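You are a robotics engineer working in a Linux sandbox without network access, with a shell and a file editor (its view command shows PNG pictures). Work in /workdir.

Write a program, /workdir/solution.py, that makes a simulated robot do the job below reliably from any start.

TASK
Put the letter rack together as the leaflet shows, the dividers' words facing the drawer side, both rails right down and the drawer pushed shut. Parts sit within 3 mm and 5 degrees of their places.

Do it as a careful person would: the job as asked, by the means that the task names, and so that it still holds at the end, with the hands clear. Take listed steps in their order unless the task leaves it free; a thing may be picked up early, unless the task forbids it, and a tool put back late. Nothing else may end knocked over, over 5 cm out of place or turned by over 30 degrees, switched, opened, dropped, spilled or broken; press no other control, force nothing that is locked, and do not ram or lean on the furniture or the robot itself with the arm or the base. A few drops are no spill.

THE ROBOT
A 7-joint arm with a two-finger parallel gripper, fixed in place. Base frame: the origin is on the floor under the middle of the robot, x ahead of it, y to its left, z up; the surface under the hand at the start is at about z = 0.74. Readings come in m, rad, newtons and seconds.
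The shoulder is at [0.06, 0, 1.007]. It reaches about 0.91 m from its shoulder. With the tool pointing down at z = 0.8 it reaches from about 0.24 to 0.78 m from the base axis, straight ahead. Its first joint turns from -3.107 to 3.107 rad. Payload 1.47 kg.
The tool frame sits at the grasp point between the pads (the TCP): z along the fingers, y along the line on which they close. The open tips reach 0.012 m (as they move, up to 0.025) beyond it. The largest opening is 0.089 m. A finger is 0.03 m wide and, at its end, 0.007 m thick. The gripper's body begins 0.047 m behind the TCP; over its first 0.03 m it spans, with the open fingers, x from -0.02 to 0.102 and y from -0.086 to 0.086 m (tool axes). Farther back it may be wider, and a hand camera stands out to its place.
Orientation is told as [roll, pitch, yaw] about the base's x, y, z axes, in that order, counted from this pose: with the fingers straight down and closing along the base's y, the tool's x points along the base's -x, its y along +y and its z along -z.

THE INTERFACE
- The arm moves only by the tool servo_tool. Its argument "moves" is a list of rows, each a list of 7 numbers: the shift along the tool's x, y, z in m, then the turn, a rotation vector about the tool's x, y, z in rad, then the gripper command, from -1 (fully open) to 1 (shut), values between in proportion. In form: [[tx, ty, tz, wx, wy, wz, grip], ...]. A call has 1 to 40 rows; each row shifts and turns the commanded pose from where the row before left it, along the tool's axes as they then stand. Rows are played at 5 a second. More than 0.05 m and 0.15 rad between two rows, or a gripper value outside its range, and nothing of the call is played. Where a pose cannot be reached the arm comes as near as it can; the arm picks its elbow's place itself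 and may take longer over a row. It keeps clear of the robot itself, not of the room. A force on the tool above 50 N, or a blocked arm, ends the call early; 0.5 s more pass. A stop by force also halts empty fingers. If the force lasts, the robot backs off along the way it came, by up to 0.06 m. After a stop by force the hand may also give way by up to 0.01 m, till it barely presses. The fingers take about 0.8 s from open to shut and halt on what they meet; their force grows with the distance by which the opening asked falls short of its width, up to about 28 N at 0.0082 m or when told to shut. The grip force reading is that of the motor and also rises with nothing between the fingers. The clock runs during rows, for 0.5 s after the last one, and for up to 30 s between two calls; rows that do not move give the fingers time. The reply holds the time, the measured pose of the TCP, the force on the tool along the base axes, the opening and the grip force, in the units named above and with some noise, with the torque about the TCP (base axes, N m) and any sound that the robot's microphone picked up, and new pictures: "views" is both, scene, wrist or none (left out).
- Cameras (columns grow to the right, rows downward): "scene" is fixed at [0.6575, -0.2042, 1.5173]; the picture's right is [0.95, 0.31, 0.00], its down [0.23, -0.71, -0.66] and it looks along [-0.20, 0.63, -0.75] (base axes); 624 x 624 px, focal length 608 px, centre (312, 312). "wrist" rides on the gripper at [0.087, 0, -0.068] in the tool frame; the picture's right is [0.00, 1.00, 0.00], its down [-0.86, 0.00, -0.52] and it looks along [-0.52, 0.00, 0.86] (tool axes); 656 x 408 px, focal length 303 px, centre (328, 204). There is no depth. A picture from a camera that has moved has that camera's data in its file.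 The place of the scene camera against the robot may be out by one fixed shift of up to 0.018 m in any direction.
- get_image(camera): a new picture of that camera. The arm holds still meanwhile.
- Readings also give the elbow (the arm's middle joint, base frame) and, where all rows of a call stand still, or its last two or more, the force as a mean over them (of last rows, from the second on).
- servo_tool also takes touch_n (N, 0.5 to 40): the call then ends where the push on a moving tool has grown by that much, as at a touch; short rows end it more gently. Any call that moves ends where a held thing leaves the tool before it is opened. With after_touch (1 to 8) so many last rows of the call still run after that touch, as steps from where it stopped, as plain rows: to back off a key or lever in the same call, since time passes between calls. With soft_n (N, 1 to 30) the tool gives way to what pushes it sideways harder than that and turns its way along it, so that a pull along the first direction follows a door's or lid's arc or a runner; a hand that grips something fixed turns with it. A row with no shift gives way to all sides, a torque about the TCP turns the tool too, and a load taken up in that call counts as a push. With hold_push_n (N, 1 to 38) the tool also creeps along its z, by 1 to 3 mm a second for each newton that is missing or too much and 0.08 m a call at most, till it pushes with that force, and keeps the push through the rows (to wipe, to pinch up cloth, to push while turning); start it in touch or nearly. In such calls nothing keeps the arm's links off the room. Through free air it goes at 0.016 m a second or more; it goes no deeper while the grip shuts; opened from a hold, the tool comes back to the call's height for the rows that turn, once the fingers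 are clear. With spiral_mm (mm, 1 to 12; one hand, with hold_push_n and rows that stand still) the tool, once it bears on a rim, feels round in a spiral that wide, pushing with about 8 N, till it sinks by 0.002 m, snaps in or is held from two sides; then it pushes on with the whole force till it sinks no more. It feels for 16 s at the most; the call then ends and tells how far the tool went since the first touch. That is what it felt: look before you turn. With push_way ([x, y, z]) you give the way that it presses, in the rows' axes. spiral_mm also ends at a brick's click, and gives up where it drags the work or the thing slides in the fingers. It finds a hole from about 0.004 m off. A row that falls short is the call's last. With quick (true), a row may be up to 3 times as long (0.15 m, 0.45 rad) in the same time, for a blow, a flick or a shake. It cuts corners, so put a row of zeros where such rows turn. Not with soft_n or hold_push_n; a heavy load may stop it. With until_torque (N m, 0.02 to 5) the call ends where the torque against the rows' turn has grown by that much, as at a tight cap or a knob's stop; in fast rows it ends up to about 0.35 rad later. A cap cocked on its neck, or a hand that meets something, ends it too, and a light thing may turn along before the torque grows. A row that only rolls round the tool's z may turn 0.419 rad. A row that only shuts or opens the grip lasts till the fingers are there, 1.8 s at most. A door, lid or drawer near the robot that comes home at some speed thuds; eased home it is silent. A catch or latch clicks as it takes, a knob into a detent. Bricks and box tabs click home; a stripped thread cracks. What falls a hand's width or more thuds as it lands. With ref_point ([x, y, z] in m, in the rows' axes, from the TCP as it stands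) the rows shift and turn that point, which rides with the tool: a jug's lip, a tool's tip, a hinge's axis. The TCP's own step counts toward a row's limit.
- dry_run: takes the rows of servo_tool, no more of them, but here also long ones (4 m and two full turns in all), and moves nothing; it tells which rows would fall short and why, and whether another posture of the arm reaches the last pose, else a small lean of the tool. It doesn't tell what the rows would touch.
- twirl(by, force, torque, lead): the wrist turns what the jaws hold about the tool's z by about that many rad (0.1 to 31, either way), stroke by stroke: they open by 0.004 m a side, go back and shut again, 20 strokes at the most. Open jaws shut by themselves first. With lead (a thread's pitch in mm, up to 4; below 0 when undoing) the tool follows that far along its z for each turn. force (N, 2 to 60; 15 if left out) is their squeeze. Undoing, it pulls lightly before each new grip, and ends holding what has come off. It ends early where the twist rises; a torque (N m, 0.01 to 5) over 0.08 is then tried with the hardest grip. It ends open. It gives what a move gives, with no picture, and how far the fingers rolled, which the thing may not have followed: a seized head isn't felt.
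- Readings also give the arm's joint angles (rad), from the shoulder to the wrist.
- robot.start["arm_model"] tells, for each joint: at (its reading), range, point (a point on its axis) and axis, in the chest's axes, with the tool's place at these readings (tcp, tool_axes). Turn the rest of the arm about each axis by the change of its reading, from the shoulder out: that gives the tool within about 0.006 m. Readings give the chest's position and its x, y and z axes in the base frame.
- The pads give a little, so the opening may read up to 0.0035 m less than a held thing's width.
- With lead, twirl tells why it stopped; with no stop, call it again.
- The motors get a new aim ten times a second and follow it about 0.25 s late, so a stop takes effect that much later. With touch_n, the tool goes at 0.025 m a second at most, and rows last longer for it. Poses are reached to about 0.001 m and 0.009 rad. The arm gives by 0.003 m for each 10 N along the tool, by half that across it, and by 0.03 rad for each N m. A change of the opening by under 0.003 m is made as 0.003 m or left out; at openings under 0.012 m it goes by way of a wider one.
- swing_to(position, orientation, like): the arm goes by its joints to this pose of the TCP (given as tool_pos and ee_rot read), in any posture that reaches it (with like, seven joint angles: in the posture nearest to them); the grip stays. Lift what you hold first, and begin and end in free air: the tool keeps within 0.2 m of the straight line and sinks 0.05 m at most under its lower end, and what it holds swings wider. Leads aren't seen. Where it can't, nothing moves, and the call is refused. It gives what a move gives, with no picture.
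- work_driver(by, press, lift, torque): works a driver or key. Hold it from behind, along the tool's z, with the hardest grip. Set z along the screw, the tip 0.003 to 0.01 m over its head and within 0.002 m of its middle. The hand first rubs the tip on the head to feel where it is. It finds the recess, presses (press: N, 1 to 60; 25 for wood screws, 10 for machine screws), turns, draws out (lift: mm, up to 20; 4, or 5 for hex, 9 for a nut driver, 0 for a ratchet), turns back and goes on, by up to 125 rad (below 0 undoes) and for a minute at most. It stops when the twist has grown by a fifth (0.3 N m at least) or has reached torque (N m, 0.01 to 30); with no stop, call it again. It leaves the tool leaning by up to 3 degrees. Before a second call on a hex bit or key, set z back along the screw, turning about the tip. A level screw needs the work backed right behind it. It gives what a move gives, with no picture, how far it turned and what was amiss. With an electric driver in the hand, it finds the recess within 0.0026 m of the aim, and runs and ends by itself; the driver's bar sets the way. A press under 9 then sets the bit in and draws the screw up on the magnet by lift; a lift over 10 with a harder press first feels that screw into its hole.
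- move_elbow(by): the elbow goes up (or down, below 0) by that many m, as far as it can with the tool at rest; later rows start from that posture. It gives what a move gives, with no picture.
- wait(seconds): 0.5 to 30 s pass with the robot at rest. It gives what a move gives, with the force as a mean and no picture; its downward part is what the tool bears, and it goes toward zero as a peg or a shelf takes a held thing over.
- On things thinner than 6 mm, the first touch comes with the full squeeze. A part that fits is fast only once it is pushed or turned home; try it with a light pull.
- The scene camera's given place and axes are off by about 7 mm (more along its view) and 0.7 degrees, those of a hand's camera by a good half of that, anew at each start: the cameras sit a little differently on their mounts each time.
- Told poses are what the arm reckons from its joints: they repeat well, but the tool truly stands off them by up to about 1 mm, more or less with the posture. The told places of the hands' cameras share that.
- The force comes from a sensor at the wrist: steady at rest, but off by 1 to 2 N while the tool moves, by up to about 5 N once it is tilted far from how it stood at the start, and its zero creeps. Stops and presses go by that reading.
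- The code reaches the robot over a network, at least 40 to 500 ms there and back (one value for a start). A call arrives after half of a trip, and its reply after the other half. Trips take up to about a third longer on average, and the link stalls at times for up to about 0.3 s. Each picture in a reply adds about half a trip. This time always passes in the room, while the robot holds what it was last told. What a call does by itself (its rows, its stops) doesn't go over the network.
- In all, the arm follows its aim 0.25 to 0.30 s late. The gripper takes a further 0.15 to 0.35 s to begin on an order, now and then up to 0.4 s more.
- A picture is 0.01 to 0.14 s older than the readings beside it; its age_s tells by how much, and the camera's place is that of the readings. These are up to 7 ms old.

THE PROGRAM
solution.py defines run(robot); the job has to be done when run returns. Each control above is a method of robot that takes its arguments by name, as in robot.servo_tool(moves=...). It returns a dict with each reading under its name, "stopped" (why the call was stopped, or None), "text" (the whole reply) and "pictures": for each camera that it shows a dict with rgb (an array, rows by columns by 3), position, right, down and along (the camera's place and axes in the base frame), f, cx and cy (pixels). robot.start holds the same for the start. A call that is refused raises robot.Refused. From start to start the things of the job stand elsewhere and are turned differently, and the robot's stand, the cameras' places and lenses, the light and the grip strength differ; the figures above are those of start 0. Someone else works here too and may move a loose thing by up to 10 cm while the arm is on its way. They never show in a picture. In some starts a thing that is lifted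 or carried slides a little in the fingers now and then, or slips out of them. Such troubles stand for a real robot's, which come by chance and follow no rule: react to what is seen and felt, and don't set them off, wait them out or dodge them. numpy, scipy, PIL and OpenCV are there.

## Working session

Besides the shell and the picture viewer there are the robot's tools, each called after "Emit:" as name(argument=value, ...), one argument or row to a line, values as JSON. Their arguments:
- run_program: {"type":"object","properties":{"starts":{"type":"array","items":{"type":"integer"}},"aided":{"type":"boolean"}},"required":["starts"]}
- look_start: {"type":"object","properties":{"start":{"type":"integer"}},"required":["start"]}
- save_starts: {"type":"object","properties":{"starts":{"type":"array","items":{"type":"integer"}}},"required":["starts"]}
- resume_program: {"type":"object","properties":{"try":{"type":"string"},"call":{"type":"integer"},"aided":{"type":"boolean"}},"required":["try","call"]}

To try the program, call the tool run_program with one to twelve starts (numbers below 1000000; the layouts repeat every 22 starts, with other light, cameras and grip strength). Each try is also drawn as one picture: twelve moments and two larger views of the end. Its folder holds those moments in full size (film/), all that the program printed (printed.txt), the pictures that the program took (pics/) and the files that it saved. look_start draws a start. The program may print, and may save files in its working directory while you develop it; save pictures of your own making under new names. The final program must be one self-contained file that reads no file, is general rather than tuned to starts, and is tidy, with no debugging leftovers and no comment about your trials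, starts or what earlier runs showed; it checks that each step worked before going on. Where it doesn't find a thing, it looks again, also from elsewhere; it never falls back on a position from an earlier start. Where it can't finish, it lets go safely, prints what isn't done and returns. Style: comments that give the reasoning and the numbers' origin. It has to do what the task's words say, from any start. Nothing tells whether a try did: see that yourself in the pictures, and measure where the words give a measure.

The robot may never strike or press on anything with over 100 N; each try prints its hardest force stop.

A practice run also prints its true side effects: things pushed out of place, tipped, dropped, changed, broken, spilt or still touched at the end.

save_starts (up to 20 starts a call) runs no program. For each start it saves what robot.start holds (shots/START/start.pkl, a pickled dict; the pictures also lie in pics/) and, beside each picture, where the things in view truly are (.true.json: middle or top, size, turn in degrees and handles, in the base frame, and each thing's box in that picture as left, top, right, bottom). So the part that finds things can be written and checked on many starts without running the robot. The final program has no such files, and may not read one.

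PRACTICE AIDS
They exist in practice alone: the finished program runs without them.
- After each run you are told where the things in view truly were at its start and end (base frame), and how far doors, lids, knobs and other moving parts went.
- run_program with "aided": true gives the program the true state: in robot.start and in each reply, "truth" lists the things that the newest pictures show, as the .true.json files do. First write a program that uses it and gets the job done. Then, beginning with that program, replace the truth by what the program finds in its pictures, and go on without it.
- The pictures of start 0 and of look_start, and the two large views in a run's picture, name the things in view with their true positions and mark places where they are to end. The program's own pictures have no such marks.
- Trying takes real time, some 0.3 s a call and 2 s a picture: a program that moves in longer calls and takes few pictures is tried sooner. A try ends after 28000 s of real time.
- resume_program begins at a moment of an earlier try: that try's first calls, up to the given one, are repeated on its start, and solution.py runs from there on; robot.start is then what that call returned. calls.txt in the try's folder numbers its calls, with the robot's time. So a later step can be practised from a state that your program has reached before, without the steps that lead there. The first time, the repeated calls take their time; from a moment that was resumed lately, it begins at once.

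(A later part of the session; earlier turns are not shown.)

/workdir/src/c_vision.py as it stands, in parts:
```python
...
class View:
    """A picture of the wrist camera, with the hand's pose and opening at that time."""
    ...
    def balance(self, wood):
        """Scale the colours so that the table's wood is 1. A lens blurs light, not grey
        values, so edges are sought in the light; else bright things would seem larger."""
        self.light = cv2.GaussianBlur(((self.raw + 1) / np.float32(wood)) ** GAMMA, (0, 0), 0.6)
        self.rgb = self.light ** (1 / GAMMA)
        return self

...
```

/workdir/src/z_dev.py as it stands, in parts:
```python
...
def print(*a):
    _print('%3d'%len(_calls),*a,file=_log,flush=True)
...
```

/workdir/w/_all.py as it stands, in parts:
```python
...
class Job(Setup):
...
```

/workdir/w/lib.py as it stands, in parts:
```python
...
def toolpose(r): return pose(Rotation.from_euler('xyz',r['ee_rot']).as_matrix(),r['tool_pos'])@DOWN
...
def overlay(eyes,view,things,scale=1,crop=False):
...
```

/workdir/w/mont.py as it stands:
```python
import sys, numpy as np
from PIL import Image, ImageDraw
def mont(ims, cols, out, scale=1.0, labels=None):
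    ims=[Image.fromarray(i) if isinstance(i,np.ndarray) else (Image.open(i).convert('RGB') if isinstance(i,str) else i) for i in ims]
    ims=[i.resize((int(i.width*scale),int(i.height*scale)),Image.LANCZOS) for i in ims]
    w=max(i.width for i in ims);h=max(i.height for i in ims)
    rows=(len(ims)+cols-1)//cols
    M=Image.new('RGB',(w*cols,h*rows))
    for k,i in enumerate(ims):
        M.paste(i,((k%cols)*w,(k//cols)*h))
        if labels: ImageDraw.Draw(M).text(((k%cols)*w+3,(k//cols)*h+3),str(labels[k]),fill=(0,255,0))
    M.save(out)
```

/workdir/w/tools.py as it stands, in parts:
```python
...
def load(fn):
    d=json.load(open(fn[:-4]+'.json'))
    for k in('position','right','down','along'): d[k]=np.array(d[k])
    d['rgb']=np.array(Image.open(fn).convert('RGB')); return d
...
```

```bash
cd /workdir && cat src/g_parts.py src/z_dev.py build.py w/lib.py w/calls.py w/data.py
```

```text
# ----------------------------------------------------------------------------
# Steps 2 to 8: taking each part, and putting it in its place.
# ----------------------------------------------------------------------------

UNITS = np.array([MM, MM, MM, DEG, DEG, DEG])


def grasp(x, y, tips, width, spin, lean=0.0):
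    """The tool's pose in a part's frame, the shut tips at (x, y, tips), all in mm. spin
    turns the camera from +x; lean tilts the wrist away from the camera's side."""
    return (shift(x * MM, y * MM, tips * MM) @ turn(z=spin) @ turn(y=-lean) @ OUTWARD
            @ shift(z=-tip_length(width * MM)))


class Job(Setup):
    def choose(self, part, grasps, seats, opening, release):
        """The grasp and seat that leave the hand the most room; early ones are preferred."""
        choices = []
        for rank, hold in enumerate(grasps):
            for seat in seats:
                pick, put = part.at @ hold, self.base.at @ seat @ hold
                if all(self.arm.reaches(T) for T in (pick, put, shift(z=20 * MM) @ pick)):
                    room = min(self.room(pick, opening, [part]), self.room(put, release, [part]), 5 * MM)
                    choices.append((room - 0.1 * MM * rank, hold, seat))
        if not choices:
            raise Trouble(f"the {part.name} is out of reach")
        merit, hold, seat = max(choices, key=lambda choice: choice[0])
        print(f"  choice of {len(choices)}: room {merit / MM:.1f} spins",
              self.arm.to_polar(part.at @ hold)[3:], self.arm.to_polar(self.base.at @ seat @ hold)[3:])
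        return hold, seat

    def within_reach(self, T):
        polar = self.arm.to_polar(T)
        return self.arm.from_polar(self.raised(polar, polar[2]))

    def inspect(self, part, hold, aside):
        """Measure a part from two sides just before it is taken. Gives the first view."""
        before = part.at
        views = []
        for offset in (shift(*aside) @ shift(z=0.09), shift(z=0.06)):
            self.travel(self.within_reach(part.at @ offset @ hold))
            views.append(self.look())
            share = self.eyes.fit({part: self.leeway(part)}, views)[0]
        print(f"  inspect {part.name} {share:.2f}", between(before, part.at) / UNITS)
        if share < 0.5:
            raise Trouble(f"the {part.name} is not where it was")
        return views[0]

    def take(self, part, hold, width):
        """Close the fingers on a part that is width (mm) across."""
        arm = self.arm
        goal = part.at @ hold
        self.travel(goal @ shift(z=-45 * MM) if arm.slack(goal @ shift(z=-45 * MM)) > 3 * MM
                    else self.within_reach(goal @ shift(z=-45 * MM)))
        if not arm.move(goal @ shift(z=-30 * MM), goal, pace=5 * MM, touch_n=6):
            arm.move(goal @ shift(z=-30 * MM))
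            raise Trouble(f"the fingers met something over the {part.name}")
        arm.open_to(0)
        print(f"  took {part.name}: opening {arm.opening / MM:.1f}", arm.force)
        if not -4 < arm.opening / MM - width < 2:
            raise Trouble(f"the fingers missed the {part.name}")
        part.at, part.held = inverse(arm.tool) @ part.at, True

    def let_go(self, part, opening):
        self.arm.open_to(opening)
        part.at, part.held = part.place(self.arm.tool), False

    def move_base(self, at):
        """Note a new pose of the base, and take along what is on it."""
        self.base.at = at
        for part, seat in self.seats.items():
            part.at = at @ seat

    def sight(self, part, leeway):
        """Measure the held part and the base in one picture, so that the errors of the
        camera and of the arm cancel between them."""
        view = self.look()
        before = part.at, self.base.at
        shares = self.eyes.fit({part: leeway, self.base: STANDING}, [view])
        self.move_base(self.base.at)
        print("  sight", np.round(shares, 2), "part", between(before[0], part.at) / UNITS,
              "base", between(before[1], self.base.at) / UNITS)
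        if min(shares) < 0.45:
            raise Trouble(f"the {part.name} and the base are not as expected")
        return view

    def hand_for(self, part, seat):
        """The tool's pose that puts the held part at a pose in the base's frame."""
        return self.base.at @ seat @ inverse(part.at)

    def off(self, part, seat):
        return between(self.base.at @ seat, part.place(self.arm.tool)) / UNITS

    def ease_in(self, goal, way, slides, free_force):
        """Advance along way to the tool pose goal. Where the part bears on a rim, keep
        a light push and slide it sideways until the push goes. Gives the slide that did it."""
        arm = self.arm
        if arm.move(goal, pace=1 * MM, touch_n=3):
            arm.rest()
        slides, slide = iter(slides), np.zeros(3)
        left = max(0.0, (goal[:3, 3] - arm.aim[:3, 3]) @ way)
        while True:
            push = (free_force - arm.force) @ way
            print(f"    left {left / MM:.1f} push {push:.1f} slide {np.round(slide / MM, 1)}", arm.force - free_force)
            if push < 2:
                if left == 0:
                    return slide
                left = max(0.0, left - 1 * MM)
            else:
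                slide = next(slides, None)
                if slide is None:
                    return None
            arm.move(shift(*slide - left * way) @ goal, pace=0.5 * MM, rest=2)

    # -- dividers -------------------------------------------------------------

    def divider_grasps(self, divider, overlap=24):
        top = DIVIDER_TOPS[divider.name.split()[0]]
        return [grasp(0, 0, top - overlap, 6, spin) for spin in (np.pi, 0)]

    def face_robot(self, part):
        """Of a flat part's two like poses, take the one whose -y side is toward the robot."""
        if part.at[:2, 1] @ (part.at[:2, 3] - self.arm.shoulder[:2]) < 0:
            part.at = part.at @ turn(z=np.pi)

    def shows_words(self, divider, view):
        """Whether the divider's -y face has print on it: it runs just under the top."""
        top = DIVIDER_TOPS[divider.name.split()[0]]
        band = np.stack(np.meshgrid(np.arange(-28, 29), -3, np.arange(top - 22, top - 8)), -1).reshape(-1, 3)
        points = carry(divider.at, band * MM)
        seen = self.eyes.in_sight(view, points, self.things)
        if seen.mean() < 0.5:
            raise Trouble(f"the face of the {divider.name} is hidden")
        grey = np.log(sample(view.rgb, self.eyes.project(view, points[seen])[0])[:, 1])
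        spread = np.ptp(np.percentile(grey, [5, 95]))
        print(f"  words {spread:.2f} seen {seen.mean():.2f}")
        return spread > 0.2

    def shift_tray(self, way):
        """Slide the dividers' tray by the nearest divider in it."""
        arm = self.arm
        waiting = [d for d in self.dividers if d not in self.seats]
        handle = min(waiting, key=lambda d: arm.bearing(d.at[:3, 3])[1])
        self.face_robot(handle)
        hold = max(self.divider_grasps(handle, 36), key=lambda g: self.room(handle.at @ g, 0.024, [handle]))
        arm.open_to(0.024)
        self.inspect(handle, hold, (0, -0.09, 0))
        self.take(handle, hold, 6)
        start = arm.aim
        arm.move(shift(*way) @ start, pace=4 * MM)
        print("  tray shifted", arm.stopped, arm.force, arm.reply["wrist_torque"], arm.opening)
        self.let_go(handle, 0.024)
        for thing in [self.trays[0]] + [d for d in waiting if d is not handle]:
            thing.at = arm.aim @ inverse(start) @ thing.at
        arm.move(shift(z=0.08) @ arm.aim)
        view = self.look_at(carry(self.trays[0].at, [0, 0, 0.05]), 0.32, arm.to_polar(arm.aim)[5] / 2, 0.3)
        for thing in [self.trays[0], *waiting]:
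            before = thing.at
            self.spot(thing, [view], thing.at[:3, 3], 0.025, 1)
            print("   ", thing.name, (thing.at[:3, 3] - before[:3, 3]) / MM)

    def put_divider(self, divider):
        arm = self.arm
        if arm.bearing(divider.at[:3, 3])[1] > UPRIGHT_REACH + 2 * MM:
            way = self.tray_pull()
            self.shift_tray(way * (1 + 8 * MM / size(way)))
        slot = shift(SLOT_X * MM, SLOT_YS[self.dividers.index(divider)] * MM, (BASE_TOP - TAB) * MM)
        self.face_robot(divider)
        arm.open_to(0.024)
        hold, _ = self.choose(divider, self.divider_grasps(divider), [slot], 0.024, 0.014)
        if not self.shows_words(divider, self.inspect(divider, hold, (0, -0.09, 0))):
            divider.at = divider.at @ turn(z=np.pi)
            hold, _ = self.choose(divider, self.divider_grasps(divider), [slot], 0.024, 0.014)
        self.take(divider, hold, 6)
        arm.move(shift(z=18 * MM) @ arm.aim, pace=4 * MM)

        # One corner of the tab goes in first, 1.5 mm short of the slot's end.
        def tilted(depth, short):
            return slot @ shift(40 * MM - short, 0, TAB * MM - depth) @ turn(y=3 * DEG) @ shift(-40 * MM)
        self.travel(self.hand_for(divider, tilted(-40 * MM, 1.5 * MM)))
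        self.sight(divider, HELD)
        arm.move(self.hand_for(divider, tilted(-3 * MM, 1.5 * MM)), pace=8 * MM)
        self.sight(divider, HELD)
        print("  hover off", self.off(divider, tilted(-3 * MM, 1.5 * MM)))
        free = arm.force
        arm.move(self.hand_for(divider, tilted(-2 * MM, 1.5 * MM)), pace=2 * MM)
        print("  set off", self.off(divider, tilted(-2 * MM, 1.5 * MM)))
        across = self.base.at[:3, 1] * MM
        slide = self.ease_in(self.hand_for(divider, tilted(3 * MM, 1.5 * MM)), np.array([0, 0, -1.0]),
                             [k * across for k in (0.8, 1.6, 0, -0.8, -1.6, -2.4, 0, 2.4)], free)
        if slide is None:
            raise Trouble(f"the {divider.name} does not find its slot")
        slide = shift(*slide / 2)
        path = [tilted(3 * MM, -1.2 * MM), slot @ shift(1.2 * MM, 0, 7 * MM), slot @ shift(0.5 * MM, 0, 0)]
        arm.move(*[slide @ self.hand_for(divider, T) for T in path], pace=1.5 * MM, touch_n=8)
        print("  in", self.off(divider, slot), arm.stopped, arm.force - free)
        self.let_go(divider, 0.014)
        self.seats[divider] = slot
        arm.move(shift(z=0.06) @ arm.aim, pace=12 * MM)
        self.check(divider, UPRIGHT + [0, 0, 2 * MM, 0, 1 * DEG, 0])

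    def check(self, part, leeway):
        view = self.look()
        part.at = self.base.at @ self.seats[part]
        shares = self.eyes.fit({part: leeway, self.base: STANDING}, [view])
        miss = between(self.base.at @ self.seats[part], part.at) / UNITS
        print(f"  CHECK {part.name}", np.round(shares, 2), miss)
        return miss

    def steps(self):
        return [(self.find_all,), (self.bring_base,)] + [(self.put_divider, d) for d in self.dividers]

    def work(self):
        for action, *arguments in self.steps():
            action(*arguments)


def run(robot):
    try:
        Job(robot).work()
    except Trouble as trouble:
        print("Not done:", trouble)


import pickle, sys, time, traceback, builtins
_log=open('dev.txt','w'); _calls=[]; _print=builtins.print
np.set_printoptions(linewidth=200,suppress=True,precision=3)
def print(*a):
    _print('%3d'%len(_calls),*a,file=_log,flush=True)
class _Robot:
    def __init__(s,r): s.r=r; s.start=r.start; s.Refused=r.Refused
    def __getattr__(s,n):
        def f(**k):
            r=getattr(s.r,n)(**k); _calls.append((n,k,r)); return r
        return f
_run=run; _jobs=[]; _init=Job.__init__; _fits=[]
def _i(s,r): _init(s,r); _jobs.append(s)
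Job.__init__=_i
_look=Job.look
def _l(s):
    v=_look(s); v.call=len(_calls); return v
Job.look=_l
_fit=Eyes.fit
def _f(s,loose,views,*a,**k):
    before={t.name:(None if t.at is None else t.at.copy(),t.held) for t in s.things}
    q=_fit(s,loose,views,*a,**k)
    _fits.append(dict(call=len(_calls),views=[v.call for v in views],loose={t.name:l for t,l in loose.items()},before=before,after={t.name:(None if t.at is None else t.at.copy(),t.held) for t in s.things},mount=s.mount.copy(),q=q,args=(a,k)))
    return q
Eyes.fit=_f
def run(robot):
    t0=time.time()
    try: _run(_Robot(robot))
    except Exception: print(traceback.format_exc()); _print('CRASH')
    j=_jobs[0]
    print('real %.0f cpu %.0f sim %.0f'%(time.time()-t0,time.process_time(),j.arm.reply['t']))
    pickle.dump(dict(start=robot.start,calls=_calls,fits=_fits,wood=j.wood,things={t.name:(t.at,t.held) for t in j.things}),open('log.pkl','wb'))
def _work(s):
    import glob
    first=0; r=s.arm.robot.start
    if r['t']>0:
        for f in sorted(glob.glob('/workdir/runs/*/check_*.pkl'),reverse=True):
            if f.endswith('_%.1f_%d.pkl'%(r['t'],round(r['tool_pos'][0]*1e4))):
                c=pickle.load(open(f,'rb')); break
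        else: raise Trouble('no checkpoint')
        first=c['k']; s.wood=c['wood']; s.table=c['table']; s.eyes.mount=c['mount']; s.arm.aim=c['aim']; s.arm.grip=c['grip']; s.lens=c['lens']; s.ahead=c['ahead']; s.arm.shoulder=c['shoulder']
        for t in s.things: t.at=c['at'][t.name]
        s.seats={t:c['seats'][t.name] for t in s.things if t.name in c['seats']}
    for k,(action,*a) in enumerate(s.steps()):
        if k<first: continue
        r=s.arm.reply
        pickle.dump(dict(k=k,wood=s.wood,table=s.table,mount=s.eyes.mount,aim=s.arm.aim,grip=s.arm.grip,lens=s.lens,ahead=s.ahead,shoulder=s.arm.shoulder,at={t.name:t.at for t in s.things},seats={t.name:v for t,v in s.seats.items()}),open('check_%.1f_%d.pkl'%(r['t'],round(r['tool_pos'][0]*1e4)),'wb'))
        print('STEP',k,action.__name__,*[x.name for x in a],'t',r['t'])
        action(*a)
Job.work=_work
_start=Job.__init__
def _i2(s,r):
    if r.start['t']>0:
        st=pickle.load(open('/workdir/shots/0/start.pkl','rb'))
        r.start={**st,**r.start,'pictures':st['pictures']}
    _start(s,r)
Job.__init__=_i2
import glob,sys
pat='[a-y]' if 'final' in sys.argv else '[a-z]'
open('/workdir/solution.py','w').write(''.join(open(f).read() for f in sorted(glob.glob(f'/workdir/src/{pat}_*.py'))))
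compile(open('/workdir/solution.py').read(),'solution.py','exec')
import sys,glob,time
src=''.join(open(f).read() for f in sorted(glob.glob('/workdir/src/[a-y]_*.py')))
exec(compile(src,'/workdir/w/_all.py','exec')); open('/workdir/w/_all.py','w').write(src)
import pickle
from mont import mont
DOWN=pose(np.diag([-1.,1,-1]))
def toolpose(r): return pose(Rotation.from_euler('xyz',r['ee_rot']).as_matrix(),r['tool_pos'])@DOWN
def tpose(t): return shift(*t['centre'][:2],t['foot_top_z'][0])@turn(z=t['yaw']*DEG)
def overlay(eyes,view,things,scale=1,crop=False):
    im=np.clip(view.rgb*[160,125,90],0,255).astype(np.uint8); im=cv2.resize(im,None,fx=scale,fy=scale,interpolation=cv2.INTER_CUBIC); allp=[]
    for t in things:
        idx,n,miss,c=eyes.match(view,t,list(set(things+eyes.things)),1.5)
        px=eyes.project(view,carry(t.place(view.tool),t.shape.points[idx]))[0]; allp+=list(px)
        for p,m,k in zip(px,miss,c):
            col=(0,255,0) if abs(m)<.7 and k>.05 else ((255,0,0) if k>.05 else (255,0,255))
            cv2.circle(im,tuple(((p+.5)*scale-.5).round().astype(int)),int(scale>=3),col,-1)
    if crop and allp:
        lo=np.maximum((np.min(allp,0)-12)*scale,0).astype(int); hi=((np.max(allp,0)+12)*scale).astype(int); im=im[lo[1]:hi[1],lo[0]:hi[0]]
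    return im
from lib import *
np.set_printoptions(linewidth=220,precision=3,suppress=True)
d=sorted(glob.glob(f'/workdir/runs/*_start{sys.argv[1]}'))[-1]
L=pickle.load(open(d+'/log.pkl','rb'))
a,b=(int(x) for x in sys.argv[2:4])
for i,(n,k,r) in enumerate(L['calls'],1):
    if a<=i<=b and 'tool_pos' in r:
        print(i,n[:5],len(k.get('moves',[])),'t%.0f'%r['t'],np.array(r['tool_pos'])*1e3,np.array(r['ee_rot']),'o%.1f'%(r['opening']*1e3),'F',np.array(r.get('mean force',r['wrist_force'])).round(1),'T',r['wrist_torque'],np.array(r['joint angles']).round(2) if len(sys.argv)>4 else '',(r['stopped'] or '')[:50], *[f'{x}={r[x]}' for x in r if 'sound' in x or 'hear' in x])
import numpy as np, json, pickle, glob
def truth(layout):
    out={}
    for cam in('scene','wrist'):
        for t in json.load(open(f'/workdir/shots/{layout}/pics/000_{cam}.true.json'))['things']:
            out[(t['name'],tuple(t['centre']))]=t
    return list(out.values())
def survey(start):
    st,log=pickle.load(open(glob.glob(f'/workdir/runs/00[78]_start{start}/log.pkl')[0],'rb'))
    T={}
    for r in [st]+[r for _,_,r in log]:
        for t in r.get('truth',[]): T[(t['name'],tuple(t['centre']))]=t
    return st,[r['pictures']['wrist'] for _,_,r in log if r.get('pictures')],list(T.values())
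```

```bash
cd /workdir && python build.py && ls runs | tail -5
```

```text
008_start41
008_start42
008_start43
009_start29
009_start34
```

Emit:
run_program(
  starts=[34,26],
)

```text
start 34: the program ran to its end; ended at 229 s after 84 calls; force stops 0; side effects: none; picture: runs/010_start34/film.png
truly, at the start (base frame, m): letter rack base middle [0.537, 0.468, 0.761], turned 99.0 degrees; red divider middle [0.255, 0.621, 0.784], turned -52.0 degrees; yellow divider middle [0.211, 0.587, 0.794], turned -52.0 degrees; green divider middle [0.341, 0.689, 0.804], turned -52.0 degrees; blue divider middle [0.298, 0.655, 0.814], turned -52.0 degrees; notched rail middle [0.654, 0.294, 0.766], turned 31.0 degrees; notched rail middle [0.68, 0.252, 0.766], turned 31.0 degrees; pen cup middle [0.791, 0.232, 0.783], turned -59.0 degrees; stamp drawer middle [0.685, 0.167, 0.759], turned -59.0 degrees; fittings tray middle [0.703, 0.242, 0.749], turned -59.0 degrees
truly, at the end (base frame, m): letter rack base middle [0.333, 0.269, 0.761], turned -164.0 degrees; red divider middle [0.238, 0.581, 0.784], turned -51.0 degrees; yellow divider middle [0.196, 0.544, 0.794], turned -52.0 degrees; green divider middle [0.324, 0.65, 0.804], turned -51.0 degrees; blue divider middle [0.379, 0.236, 0.837], turned -164.0 degrees; notched rail middle [0.654, 0.294, 0.766], turned 31.0 degrees; notched rail middle [0.68, 0.252, 0.766], turned 31.0 degrees; pen cup middle [0.791, 0.232, 0.783], turned -59.0 degrees; stamp drawer middle [0.685, 0.167, 0.759], turned -59.0 degrees; divider tray middle [0.269, 0.605, 0.749], turned -51.0 degrees; leaflet middle [0.713, 0.645, 0.873], turned -42.0 degrees

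start 26: the program ran to its end; ended at 130 s after 50 calls; force stops 0; side effects: none; picture: runs/010_start26/film.png
truly, at the start (base frame, m): letter rack base middle [0.486, 0.375, 0.761], turned -48.0 degrees; red divider middle [0.31, 0.559, 0.784], turned -46.0 degrees; yellow divider middle [0.27, 0.522, 0.794], turned -46.0 degrees; green divider middle [0.39, 0.635, 0.804], turned -46.0 degrees; blue divider middle [0.35, 0.597, 0.814], turned -46.0 degrees; notched rail middle [0.673, 0.254, 0.766], turned 37.0 degrees; notched rail middle [0.702, 0.214, 0.766], turned 37.0 degrees; pen cup middle [0.815, 0.204, 0.783], turned -53.0 degrees; stamp drawer middle [0.716, 0.13, 0.759], turned -53.0 degrees; divider tray middle [0.339, 0.587, 0.749], turned -46.0 degrees
truly, at the end (base frame, m): letter rack base middle [0.486, 0.375, 0.761], turned -48.0 degrees; red divider middle [0.302, 0.545, 0.784], turned -46.0 degrees; yellow divider middle [0.262, 0.505, 0.794], turned -46.0 degrees; green divider middle [0.382, 0.621, 0.804], turned -46.0 degrees; blue divider middle [0.496, 0.431, 0.837], turned -48.0 degrees; notched rail middle [0.673, 0.254, 0.766], turned 37.0 degrees; notched rail middle [0.702, 0.214, 0.766], turned 37.0 degrees; pen cup middle [0.815, 0.204, 0.783], turned -53.0 degrees; stamp drawer middle [0.716, 0.13, 0.759], turned -53.0 degrees; divider tray middle [0.331, 0.572, 0.749], turned -46.0 degrees; leaflet middle [0.735, 0.594, 0.873], turned -39.0 degrees
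```

```bash
cd /workdir && cat runs/010_start34/dev.txt runs/010_start26/dev.txt
```

```text
  0 STEP 0 find_all t 0.0
  6   spot base: [0.73 0.39]
 13   calibrate 0.96 [-2.4 -0.9 -3.6 -3.  -1.  -2.5 -2.4] table 0.7395
 13   spot blue divider: [0.5 0.  0. ]
 13   spot green divider: [0.29 0.03 0.  ]
 13   spot yellow divider: [0.58 0.07 0.  ]
 13   spot red divider: [0.52 0.14 0.07]
 13   spot first rail: [0.69 0.57 0.15]
 13   spot second rail: [0.57 0.15 0.05]
 13   spot drawer: [0.49 0.1  0.12]
 13   spot pen cup: [0.61 0.09 0.04]
 13   spot divider tray: [0.43 0.41 0.16]
 13   spot fittings tray: [0.41 0.16 0.13]
 13 STEP 1 bring_base t 39.3
 13   base want 253 r 0.670
 13   pull [-134. -162.    0.] cost 32
 17   pulled 0.0 None [-0.1  0.2  0. ]
 21   spot base: [0.63 0.31]
 21   against the guess [  -2.408 -133.41     0.032   -0.003   -0.03   -42.03 ]
 21   base want 236 r 0.662
 21   pull [-127. -154.    0.] cost 38
 26   pulled 0.0 None [6.1 2.7 2.9]
 30   spot base: [0.67 0.3 ]
 30   against the guess [  1.914 -17.469   0.008  -0.019   0.011   7.266]
 30   base want 5 r 0.546
 30   pull [-119. -173.    0.] cost 6
 34   pulled 0.0 None [6.3 4.3 1.3]
 38   spot base: [0.72 0.35]
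 38   against the guess [ -3.762 -13.74    0.086   0.083  -0.019   6.094]
 38   base want 0 r 0.384
 38 STEP 2 put_divider blue divider t 129.4
 39   choice of 1: room 5.0 spins [-0.    -0.004  1.017] [-0.001  0.001 -0.351]
 43   inspect blue divider 0.77 [ 0.153  0.222  0.178 -0.199  0.151 -0.011]
 43   words 0.99 seen 1.00
 46   took blue divider: opening 6.0 [-0.51 -0.5   0.1 ]
 49   sight [0.89 0.98] part [ 0.468 -0.68  -1.526 -0.222  0.3   -0.011] base [ 0.377 -0.449  0.094 -0.008 -0.038  0.082]
 51   sight [0.76 0.97] part [-0.533  0.36  -0.477  0.084  0.214  0.066] base [-0.112  0.101 -0.012  0.012  0.042  0.019]
 51   hover off [-1.951 -1.433 -2.369 -0.1    0.473  0.005]
 52   set off [-0.879 -1.67  -1.461 -0.211 -0.043 -0.053]
 53     left 1.0 push 0.6 slide [0. 0. 0.] [-0.07 -0.05  0.6 ]
 54     left 0.0 push 2.6 slide [0. 0. 0.] [ 0.03 -0.11  2.6 ]
 55     left 0.0 push 3.0 slide [ 0.2 -0.8  0. ] [0.   0.67 2.96]
 56     left 0.0 push 3.0 slide [ 0.5 -1.5  0. ] [-0.18  1.    3.  ]
 57     left 0.0 push 3.1 slide [ 0. -0.  0.] [0.76 0.15 3.15]
 58     left 0.0 push 3.5 slide [-0.2  0.8 -0. ] [ 0.58 -0.52  3.48]
 59     left 0.0 push 3.7 slide [-0.5  1.5 -0. ] [ 0.56 -0.86  3.66]
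 60     left 0.0 push 3.8 slide [-0.7  2.3 -0. ] [ 0.56 -1.08  3.82]
 61     left 0.0 push 3.6 slide [ 0. -0.  0.] [0.13 0.18 3.58]
 62     left 0.0 push 0.0 slide [ 0.7 -2.3  0. ] [-0.02  0.03  0.  ]
 63   in [-0.44   0.499 -0.005 -0.1   -0.022  0.066] None [-1.67 -0.45 -0.2 ]
 66   CHECK blue divider [0.82 0.93] [ 0.447 -0.048  0.714 -0.181 -0.309  0.276]
 66 STEP 3 put_divider green divider t 189.9
 71   inspect yellow divider 0.87 [ 0.606  0.289 -0.049 -0.254  0.2   -0.017]
 74   took yellow divider: opening 6.0 [-0.76 -0.47  0.37]
 75   tray shifted None [0.9 2.5 0.2] [0.13, -0.07, 0.09] 0.006
 79   spot divider tray: [0.36]
 79     divider tray [3.595 2.751 0.352]
 79   spot green divider: [0.1]
 79     green divider [0. 0. 0.]
 79   spot yellow divider: [0.5]
 79     yellow divider [ 1.855  1.965 -0.208]
 79   spot red divider: [0.6]
 79     red divider [ 2.504  4.543 -0.846]
 80   choice of 1: room 4.3 spins [-0.002 -0.004  1.052] [-0.002 -0.001 -0.421]
 84   inspect green divider 0.45 [-3.938 -0.628  1.239  0.289  0.136  1.069]
 84 Not done: the green divider is not where it was
 84 real 204 cpu 34 sim 229
  0 STEP 0 find_all t 0.0
  6   spot base: [0.67 0.38]
 12   calibrate 0.96 [-0.1  0.8  0.  -1.7 -7.6  0.1  0.8] table 0.7394
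 12   spot blue divider: [0.43 0.   0.  ]
 12   spot green divider: [0.46 0.   0.01]
 12   spot yellow divider: [0.44 0.05 0.  ]
 12   spot red divider: [0.47 0.04 0.  ]
 12   spot first rail: [0.78 0.7  0.52]
 12   spot second rail: [0.7  0.52 0.11]
 12   spot drawer: [0.44 0.14 0.19]
 12   spot pen cup: [0.51 0.04 0.06]
 12   spot divider tray: [0.57 0.48 0.11]
 12   spot fittings tray: [0.48 0.11 0.22]
 12 STEP 1 bring_base t 31.9
 12   base want 0 r 0.568
 12 STEP 2 put_divider blue divider t 31.9
 13   choice of 2: room 5.0 spins [-0.007 -0.015  1.192] [ 0.    -0.001  1.523]
 17   inspect blue divider 0.75 [-0.165 -1.926  0.612 -1.059  0.126  0.907]
 17   words 1.00 seen 1.00
 20   took blue divider: opening 6.1 [ 0.22 -0.01  0.21]
 23   sight [0.83 0.96] part [-0.572 -0.152 -2.918 -0.025  0.809 -0.11 ] base [-0.547  0.077  0.277  0.042 -0.015  0.022]
 25   sight [0.76 0.91] part [-0.081 -0.166 -1.008  0.117  0.226  0.23 ] base [ 0.057 -0.099  0.321  0.055 -0.035  0.029]
 25   hover off [-0.343 -0.361 -2.177  0.155  0.425  0.307]
 26   set off [ 0.475 -0.986 -0.478 -0.017  0.024  0.306]
 28     left 0.0 push 0.0 slide [0. 0. 0.] [0.29 0.   0.02]
 29   in [ 0.382 -0.099 -0.529 -0.008  0.044 -0.088] None [ 0.16  0.72 -0.02]
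 32   CHECK blue divider [0.77 0.97] [ 2.106 -0.46  -1.295 -0.316 -0.728 -0.365]
 32 STEP 3 put_divider green divider t 98.6
 37   inspect yellow divider 0.86 [-0.643 -0.313  0.857 -0.604  0.074 -0.416]
 40   took yellow divider: opening 6.1 [ 0.15  0.03 -0.06]
 41   tray shifted None [1.6 2.8 0.5] [0.2, -0.12, 0.09] 0.0061
 45   spot divider tray: [0.43]
 45     divider tray [-3.334 -1.357 -0.067]
 45   spot green divider: [0.09]
 45     green divider [0. 0. 0.]
 45   spot yellow divider: [0.41]
 45     yellow divider [-5.68   6.411 -0.817]
 45   spot red divider: [0.61]
 45     red divider [ 0.161  2.648 -1.12 ]
 46   choice of 2: room 4.5 spins [-0.001 -0.002  1.236] [-0.    -0.003  1.52 ]
 50   inspect green divider 0.36 [-2.293  1.702 -1.215  1.186 -0.351 -1.972]
 50 Not done: the green divider is not where it was
 50 real 120 cpu 32 sim 130
```

```bash
cd /workdir/w && python calls.py 34 13 38 && cat > showfit.py <<'EOF'
# python showfit.py START call [scale] [which]  -> overlay of the last fit made at that call
from lib import *
d=sorted(glob.glob(f'/workdir/runs/*_start{sys.argv[1]}'))[-1]
L=pickle.load(open(d+'/log.pkl','rb'))
class R: start=L['start']
if 'pictures' not in R.start or 'scene' not in R.start['pictures'] or 'arm_model' not in R.start:
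    st=pickle.load(open('/workdir/shots/0/start.pkl','rb')); R.start={**st,**R.start,'pictures':st['pictures']}
J=Job(R); ims=[]
scale=int(sys.argv[3]) if len(sys.argv)>3 else 2
for c in sys.argv[2].split(','):
    c,_,w=c.partition(':')
    f=[f for f in L['fits'] if f['call']==int(c)][int(w or -1)]
    J.eyes.mount=f['mount']
    for t in J.things: t.at,t.held=f['after'][t.name]
    for v in f['views']:
        r=L['calls'][v-1][2]; V=View(r['pictures']['wrist'],toolpose(r),r['opening']).balance(L['wood'])
        ims.append(overlay(J.eyes,V,[t for t in J.things if t.name in f['loose']],scale,len(sys.argv)>4))
H=max(i.shape[0] for i in ims); W=max(i.shape[1] for i in ims)
ims=[np.pad(i,((0,H-i.shape[0]),(0,W-i.shape[1]),(0,0))) for i in ims]
n=max(1,1400//W)
while len(ims)%n and len(ims)>n: ims.append(ims[0]*0)
im=np.vstack([np.hstack(ims[k:k+n]) for k in range(0,len(ims),n)])
cv2.imwrite('/workdir/w/o.png',im[...,::-1]); print(im.shape)
EOF
python showfit.py 26 50 2
```

```text
13 servo 2 t39 [ 476.8  485.8 1016.6] [ 0.047 -0.021 -0.468] o88.8 F [-0.   0.1 -0.1] T [-0.01, 0.0, 0.0]  
14 servo 1 t69 [ 476.9  485.8 1016.6] [ 0.047 -0.021 -0.468] o0.0 F [-0.   0.1 -0.1] T [-0.02, -0.01, 0.0]  
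15 servo 9 t72 [504.7 550.9 824.7] [ 0.    -0.003 -0.679] o0.0 F [-0.2  0.4 -0.2] T [-0.05, -0.03, 0.0]  
16 servo 13 t75 [505.3 550.8 800.2] [ 0.    -0.003 -0.679] o0.0 F [ 0.   0.1 -0.1] T [-0.02, -0.01, 0.0]  
17 servo 23 t81 [363.4 378.5 799.8] [ 0.002 -0.003 -0.679] o0.0 F [-0.1  0.2  0. ] T [-0.03, -0.01, 0.0]  
18 servo 1 t82 [366.4 381.5 799.6] [ 0.    -0.003 -0.679] o0.0 F [-0.1  0.1  0. ] T [-0.01, -0.02, -0.01]  
19 servo 2 t83 [365.5 381.6 830.1] [ 0.002 -0.003 -0.679] o0.0 F [ 0.   0.1 -0.1] T [-0.02, -0.01, 0.0]  
20 servo 7 t86 [421.5 386.4 986.2] [ 0.    -0.005 -0.829] o0.0 F [0.1 0.  0. ] T [0.0, 0.0, 0.0]  
21 servo 2 t87 [421.4 386.5 986.4] [ 0.    -0.007 -0.829] o0.0 F [-0.1  0.1 -0.1] T [-0.01, -0.01, 0.0]  
22 servo 1 t89 [421.4 386.5 986.4] [ 0.    -0.007 -0.829] o0.0 F [-0.1  0.1 -0. ] T [-0.01, -0.03, 0.0]  
23 servo 10 t93 [493.1 540.7 826.2] [-0.002 -0.002 -0.674] o0.0 F [ 0.   0.2 -0.1] T [-0.02, 0.0, 0.0]  
24 servo 1 t95 [492.1 543.2 823.4] [-0.004 -0.002 -0.672] o0.0 F [-0.3  0.2 -0.1] T [-0.03, -0.03, -0.01]  
25 servo 13 t98 [493.1 544.2 799.6] [-0.002 -0.002 -0.674] o0.0 F [-0.2 -0.2  0.8] T [-0.01, -0.02, 0.0]  
26 servo 22 t103 [363.4 381.2 800.8] [ 0.012 -0.004 -0.679] o0.0 F [6.1 2.7 2.9] T [0.1, -0.15, -0.08]  
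27 servo 1 t104 [363.4 381.5 799.5] [ 0.002 -0.002 -0.676] o0.0 F [ 2.5 -1.3  2.2] T [-0.02, -0.02, 0.0]  
28 servo 2 t106 [362.5 383.1 829.2] [ 0.002  0.    -0.674] o0.0 F [0.2 0.1 0.2] T [-0.01, 0.0, 0.0]  
29 servo 7 t108 [418.6 390.3 984.6] [ 0.004 -0.003 -0.824] o0.0 F [0.  0.  0.1] T [-0.01, 0.0, -0.01]  
30 servo 2 t110 [418.7 390.5 984.6] [ 0.004 -0.003 -0.824] o0.0 F [0.  0.1 0. ] T [-0.02, 0.0, -0.01]  
31 servo 1 t112 [418.7 390.5 984.6] [ 0.004 -0.003 -0.824] o0.0 F [0.  0.1 0. ] T [-0.02, 0.02, -0.01]  
32 servo 7 t114 [371.3 393.9 823.3] [ 0.002  0.002 -0.665] o0.0 F [-0.2 -0.1  0.1] T [0.01, -0.01, 0.0]  
33 servo 13 t118 [372.1 394.2 799.6] [ 0.004  0.004 -0.663] o0.0 F [-1.  -0.1  1.9] T [-0.04, 0.0, -0.01]  
34 servo 23 t123 [249.8 214.9 800.9] [ 0.018 -0.002 -0.669] o0.0 F [6.3 4.3 1.3] T [0.14, -0.12, -0.05]  
35 servo 1 t124 [249.7 215.1 799.6] [ 0.005  0.    -0.668] o0.0 F [ 2.7 -0.5  1.8] T [-0.01, -0.03, -0.01]  
36 servo 2 t126 [248.  215.2 828.8] [ 0.002  0.    -0.665] o0.0 F [ 0.  -0.1  0. ] T [0.01, 0.01, 0.0]  
37 servo 8 t128 [302.4 287.2 984.7] [ 0.004  0.002 -0.815] o0.0 F [ 0.   0.4 -0.1] T [-0.05, 0.0, -0.01]  
38 servo 2 t129 [302.4 287.2 984.9] [ 0.005  0.002 -0.814] o0.0 F [ 0.1  0.2 -0.1] T [-0.02, 0.02, -0.01]  
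(1632, 1312, 3)
```

View /workdir/w/o.png

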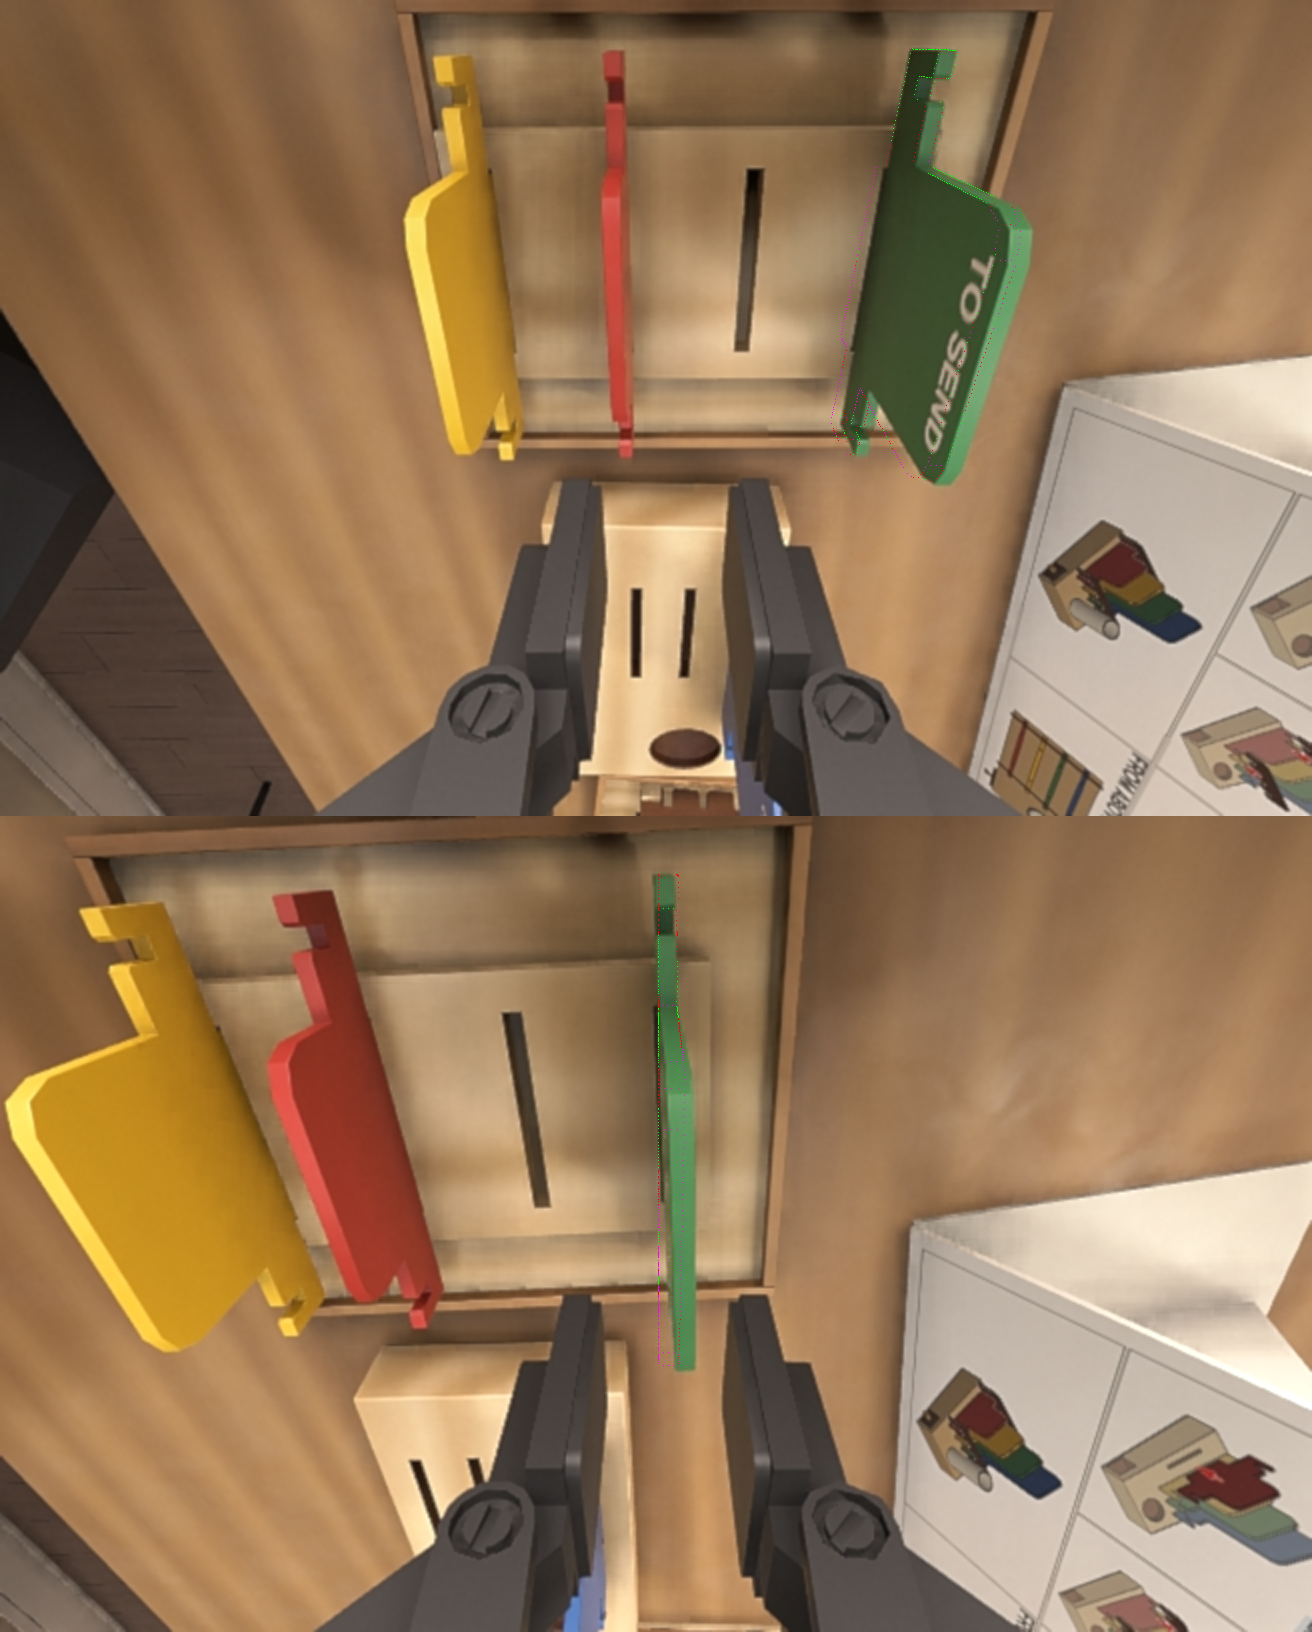

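View /workdir/runs/010_start34/film.png

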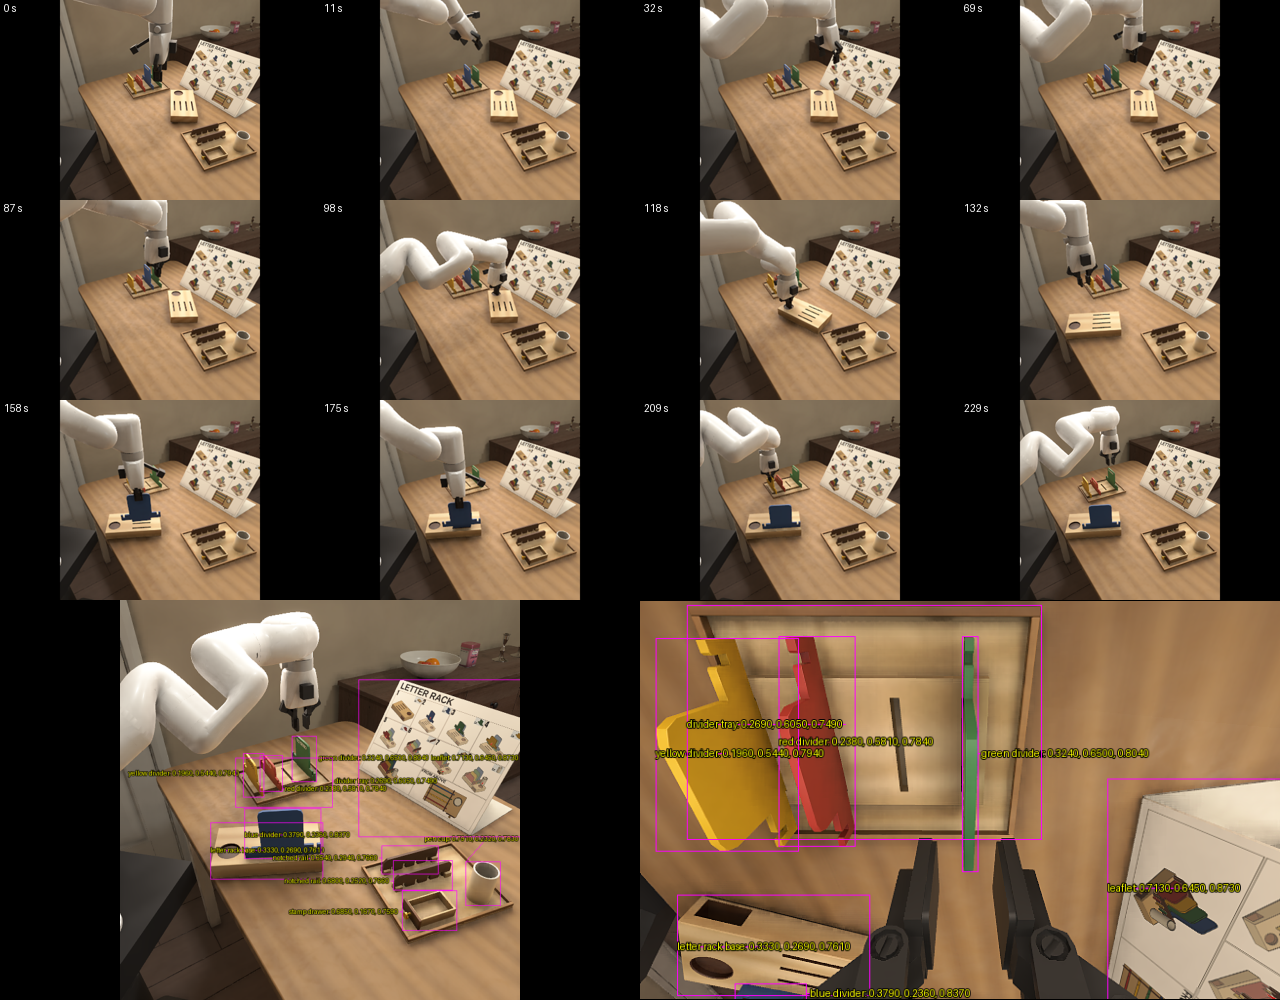

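```bash
cd /workdir/w && ls ../runs/010_start34 ../runs/010_start34/film; cat ../runs/010_start34/printed.txt; sed -n 14,20p ../runs/010_start34/calls.txt | cut -c1-300; python - <<'EOF'
import pickle
L=pickle.load(open('/workdir/runs/010_start34/log.pkl','rb'))
for i in (16,17,26): print(L['calls'][i-1][2]['text'])
EOF
```

```text
../runs/010_start34:
calls.txt
check_0.0_4547.pkl
check_129.4_3024.pkl
check_189.9_3819.pkl
check_39.3_4768.pkl
dev.txt
film
film.png
log.pkl
pics
printed.txt
solution.py

../runs/010_start34/film:
00_0s.png
01_11s.png
02_32s.png
03_69s.png
04_87s.png
05_98s.png
06_118s.png
07_132s.png
08_158s.png
09_175s.png
10_209s.png
11_229s.png
14 68.7 s servo_tool
15 71.7 s servo_tool
16 75.2 s servo_tool
17 80.7 s servo_tool
18 81.8 s servo_tool
19 83.1 s servo_tool
20 85.5 s servo_tool
t: 75.2
tool_pos: [0.5053, 0.5508, 0.8002]
ee_rot: [0.0, -0.003, -0.679]
wrist_force: [0.0, 0.1, -0.1]
wrist_torque: [-0.02, -0.01, 0.0]
opening: 0.0
finger_force: 21.4
joint angles: [0.679, 1.148, 0.508, 0.82, -0.487, 1.264, -1.401]
elbow: [0.2669, 0.199, 1.0849]
joints allow a turn about the tool's z of: [4.712, -1.745]
chest position: [-0.0001, 0.0001, 1.0071]
chest axes: [[1.0, 0.0, 0.0], [0.0, 1.0, 0.0], [0.0, 0.0, 1.0]]
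t: 80.7
tool_pos: [0.3634, 0.3785, 0.7998]
ee_rot: [0.002, -0.003, -0.679]
wrist_force: [-0.1, 0.2, 0.0]
wrist_torque: [-0.03, -0.01, 0.0]
opening: 0.0
finger_force: 20.9
joint angles: [0.23, 0.393, 0.679, 2.166, -0.387, 0.7, -1.292]
elbow: [0.1992, 0.0659, 1.2621]
joints allow a turn about the tool's z of: [4.712, -2.094]
chest position: [-0.0001, 0.0001, 1.0071]
chest axes: [[1.0, 0.0, 0.0], [0.0, 1.0, 0.0], [0.0, 0.0, 1.0]]
t: 103.4
tool_pos: [0.3634, 0.3812, 0.8008]
ee_rot: [0.012, -0.004, -0.679]
wrist_force: [6.1, 2.7, 2.9]
wrist_torque: [0.1, -0.15, -0.08]
opening: 0.0
finger_force: 21.2
joint angles: [0.197, 0.401, 0.716, 2.166, -0.417, 0.695, -1.267]
elbow: [0.2011, 0.0631, 1.261]
joints allow a turn about the tool's z of: [4.712, -2.094]
chest position: [0.0, 0.0001, 1.0071]
chest axes: [[1.0, 0.0, -0.0001], [0.0, 1.0, -0.0001], [0.0001, 0.0001, 1.0]]
```

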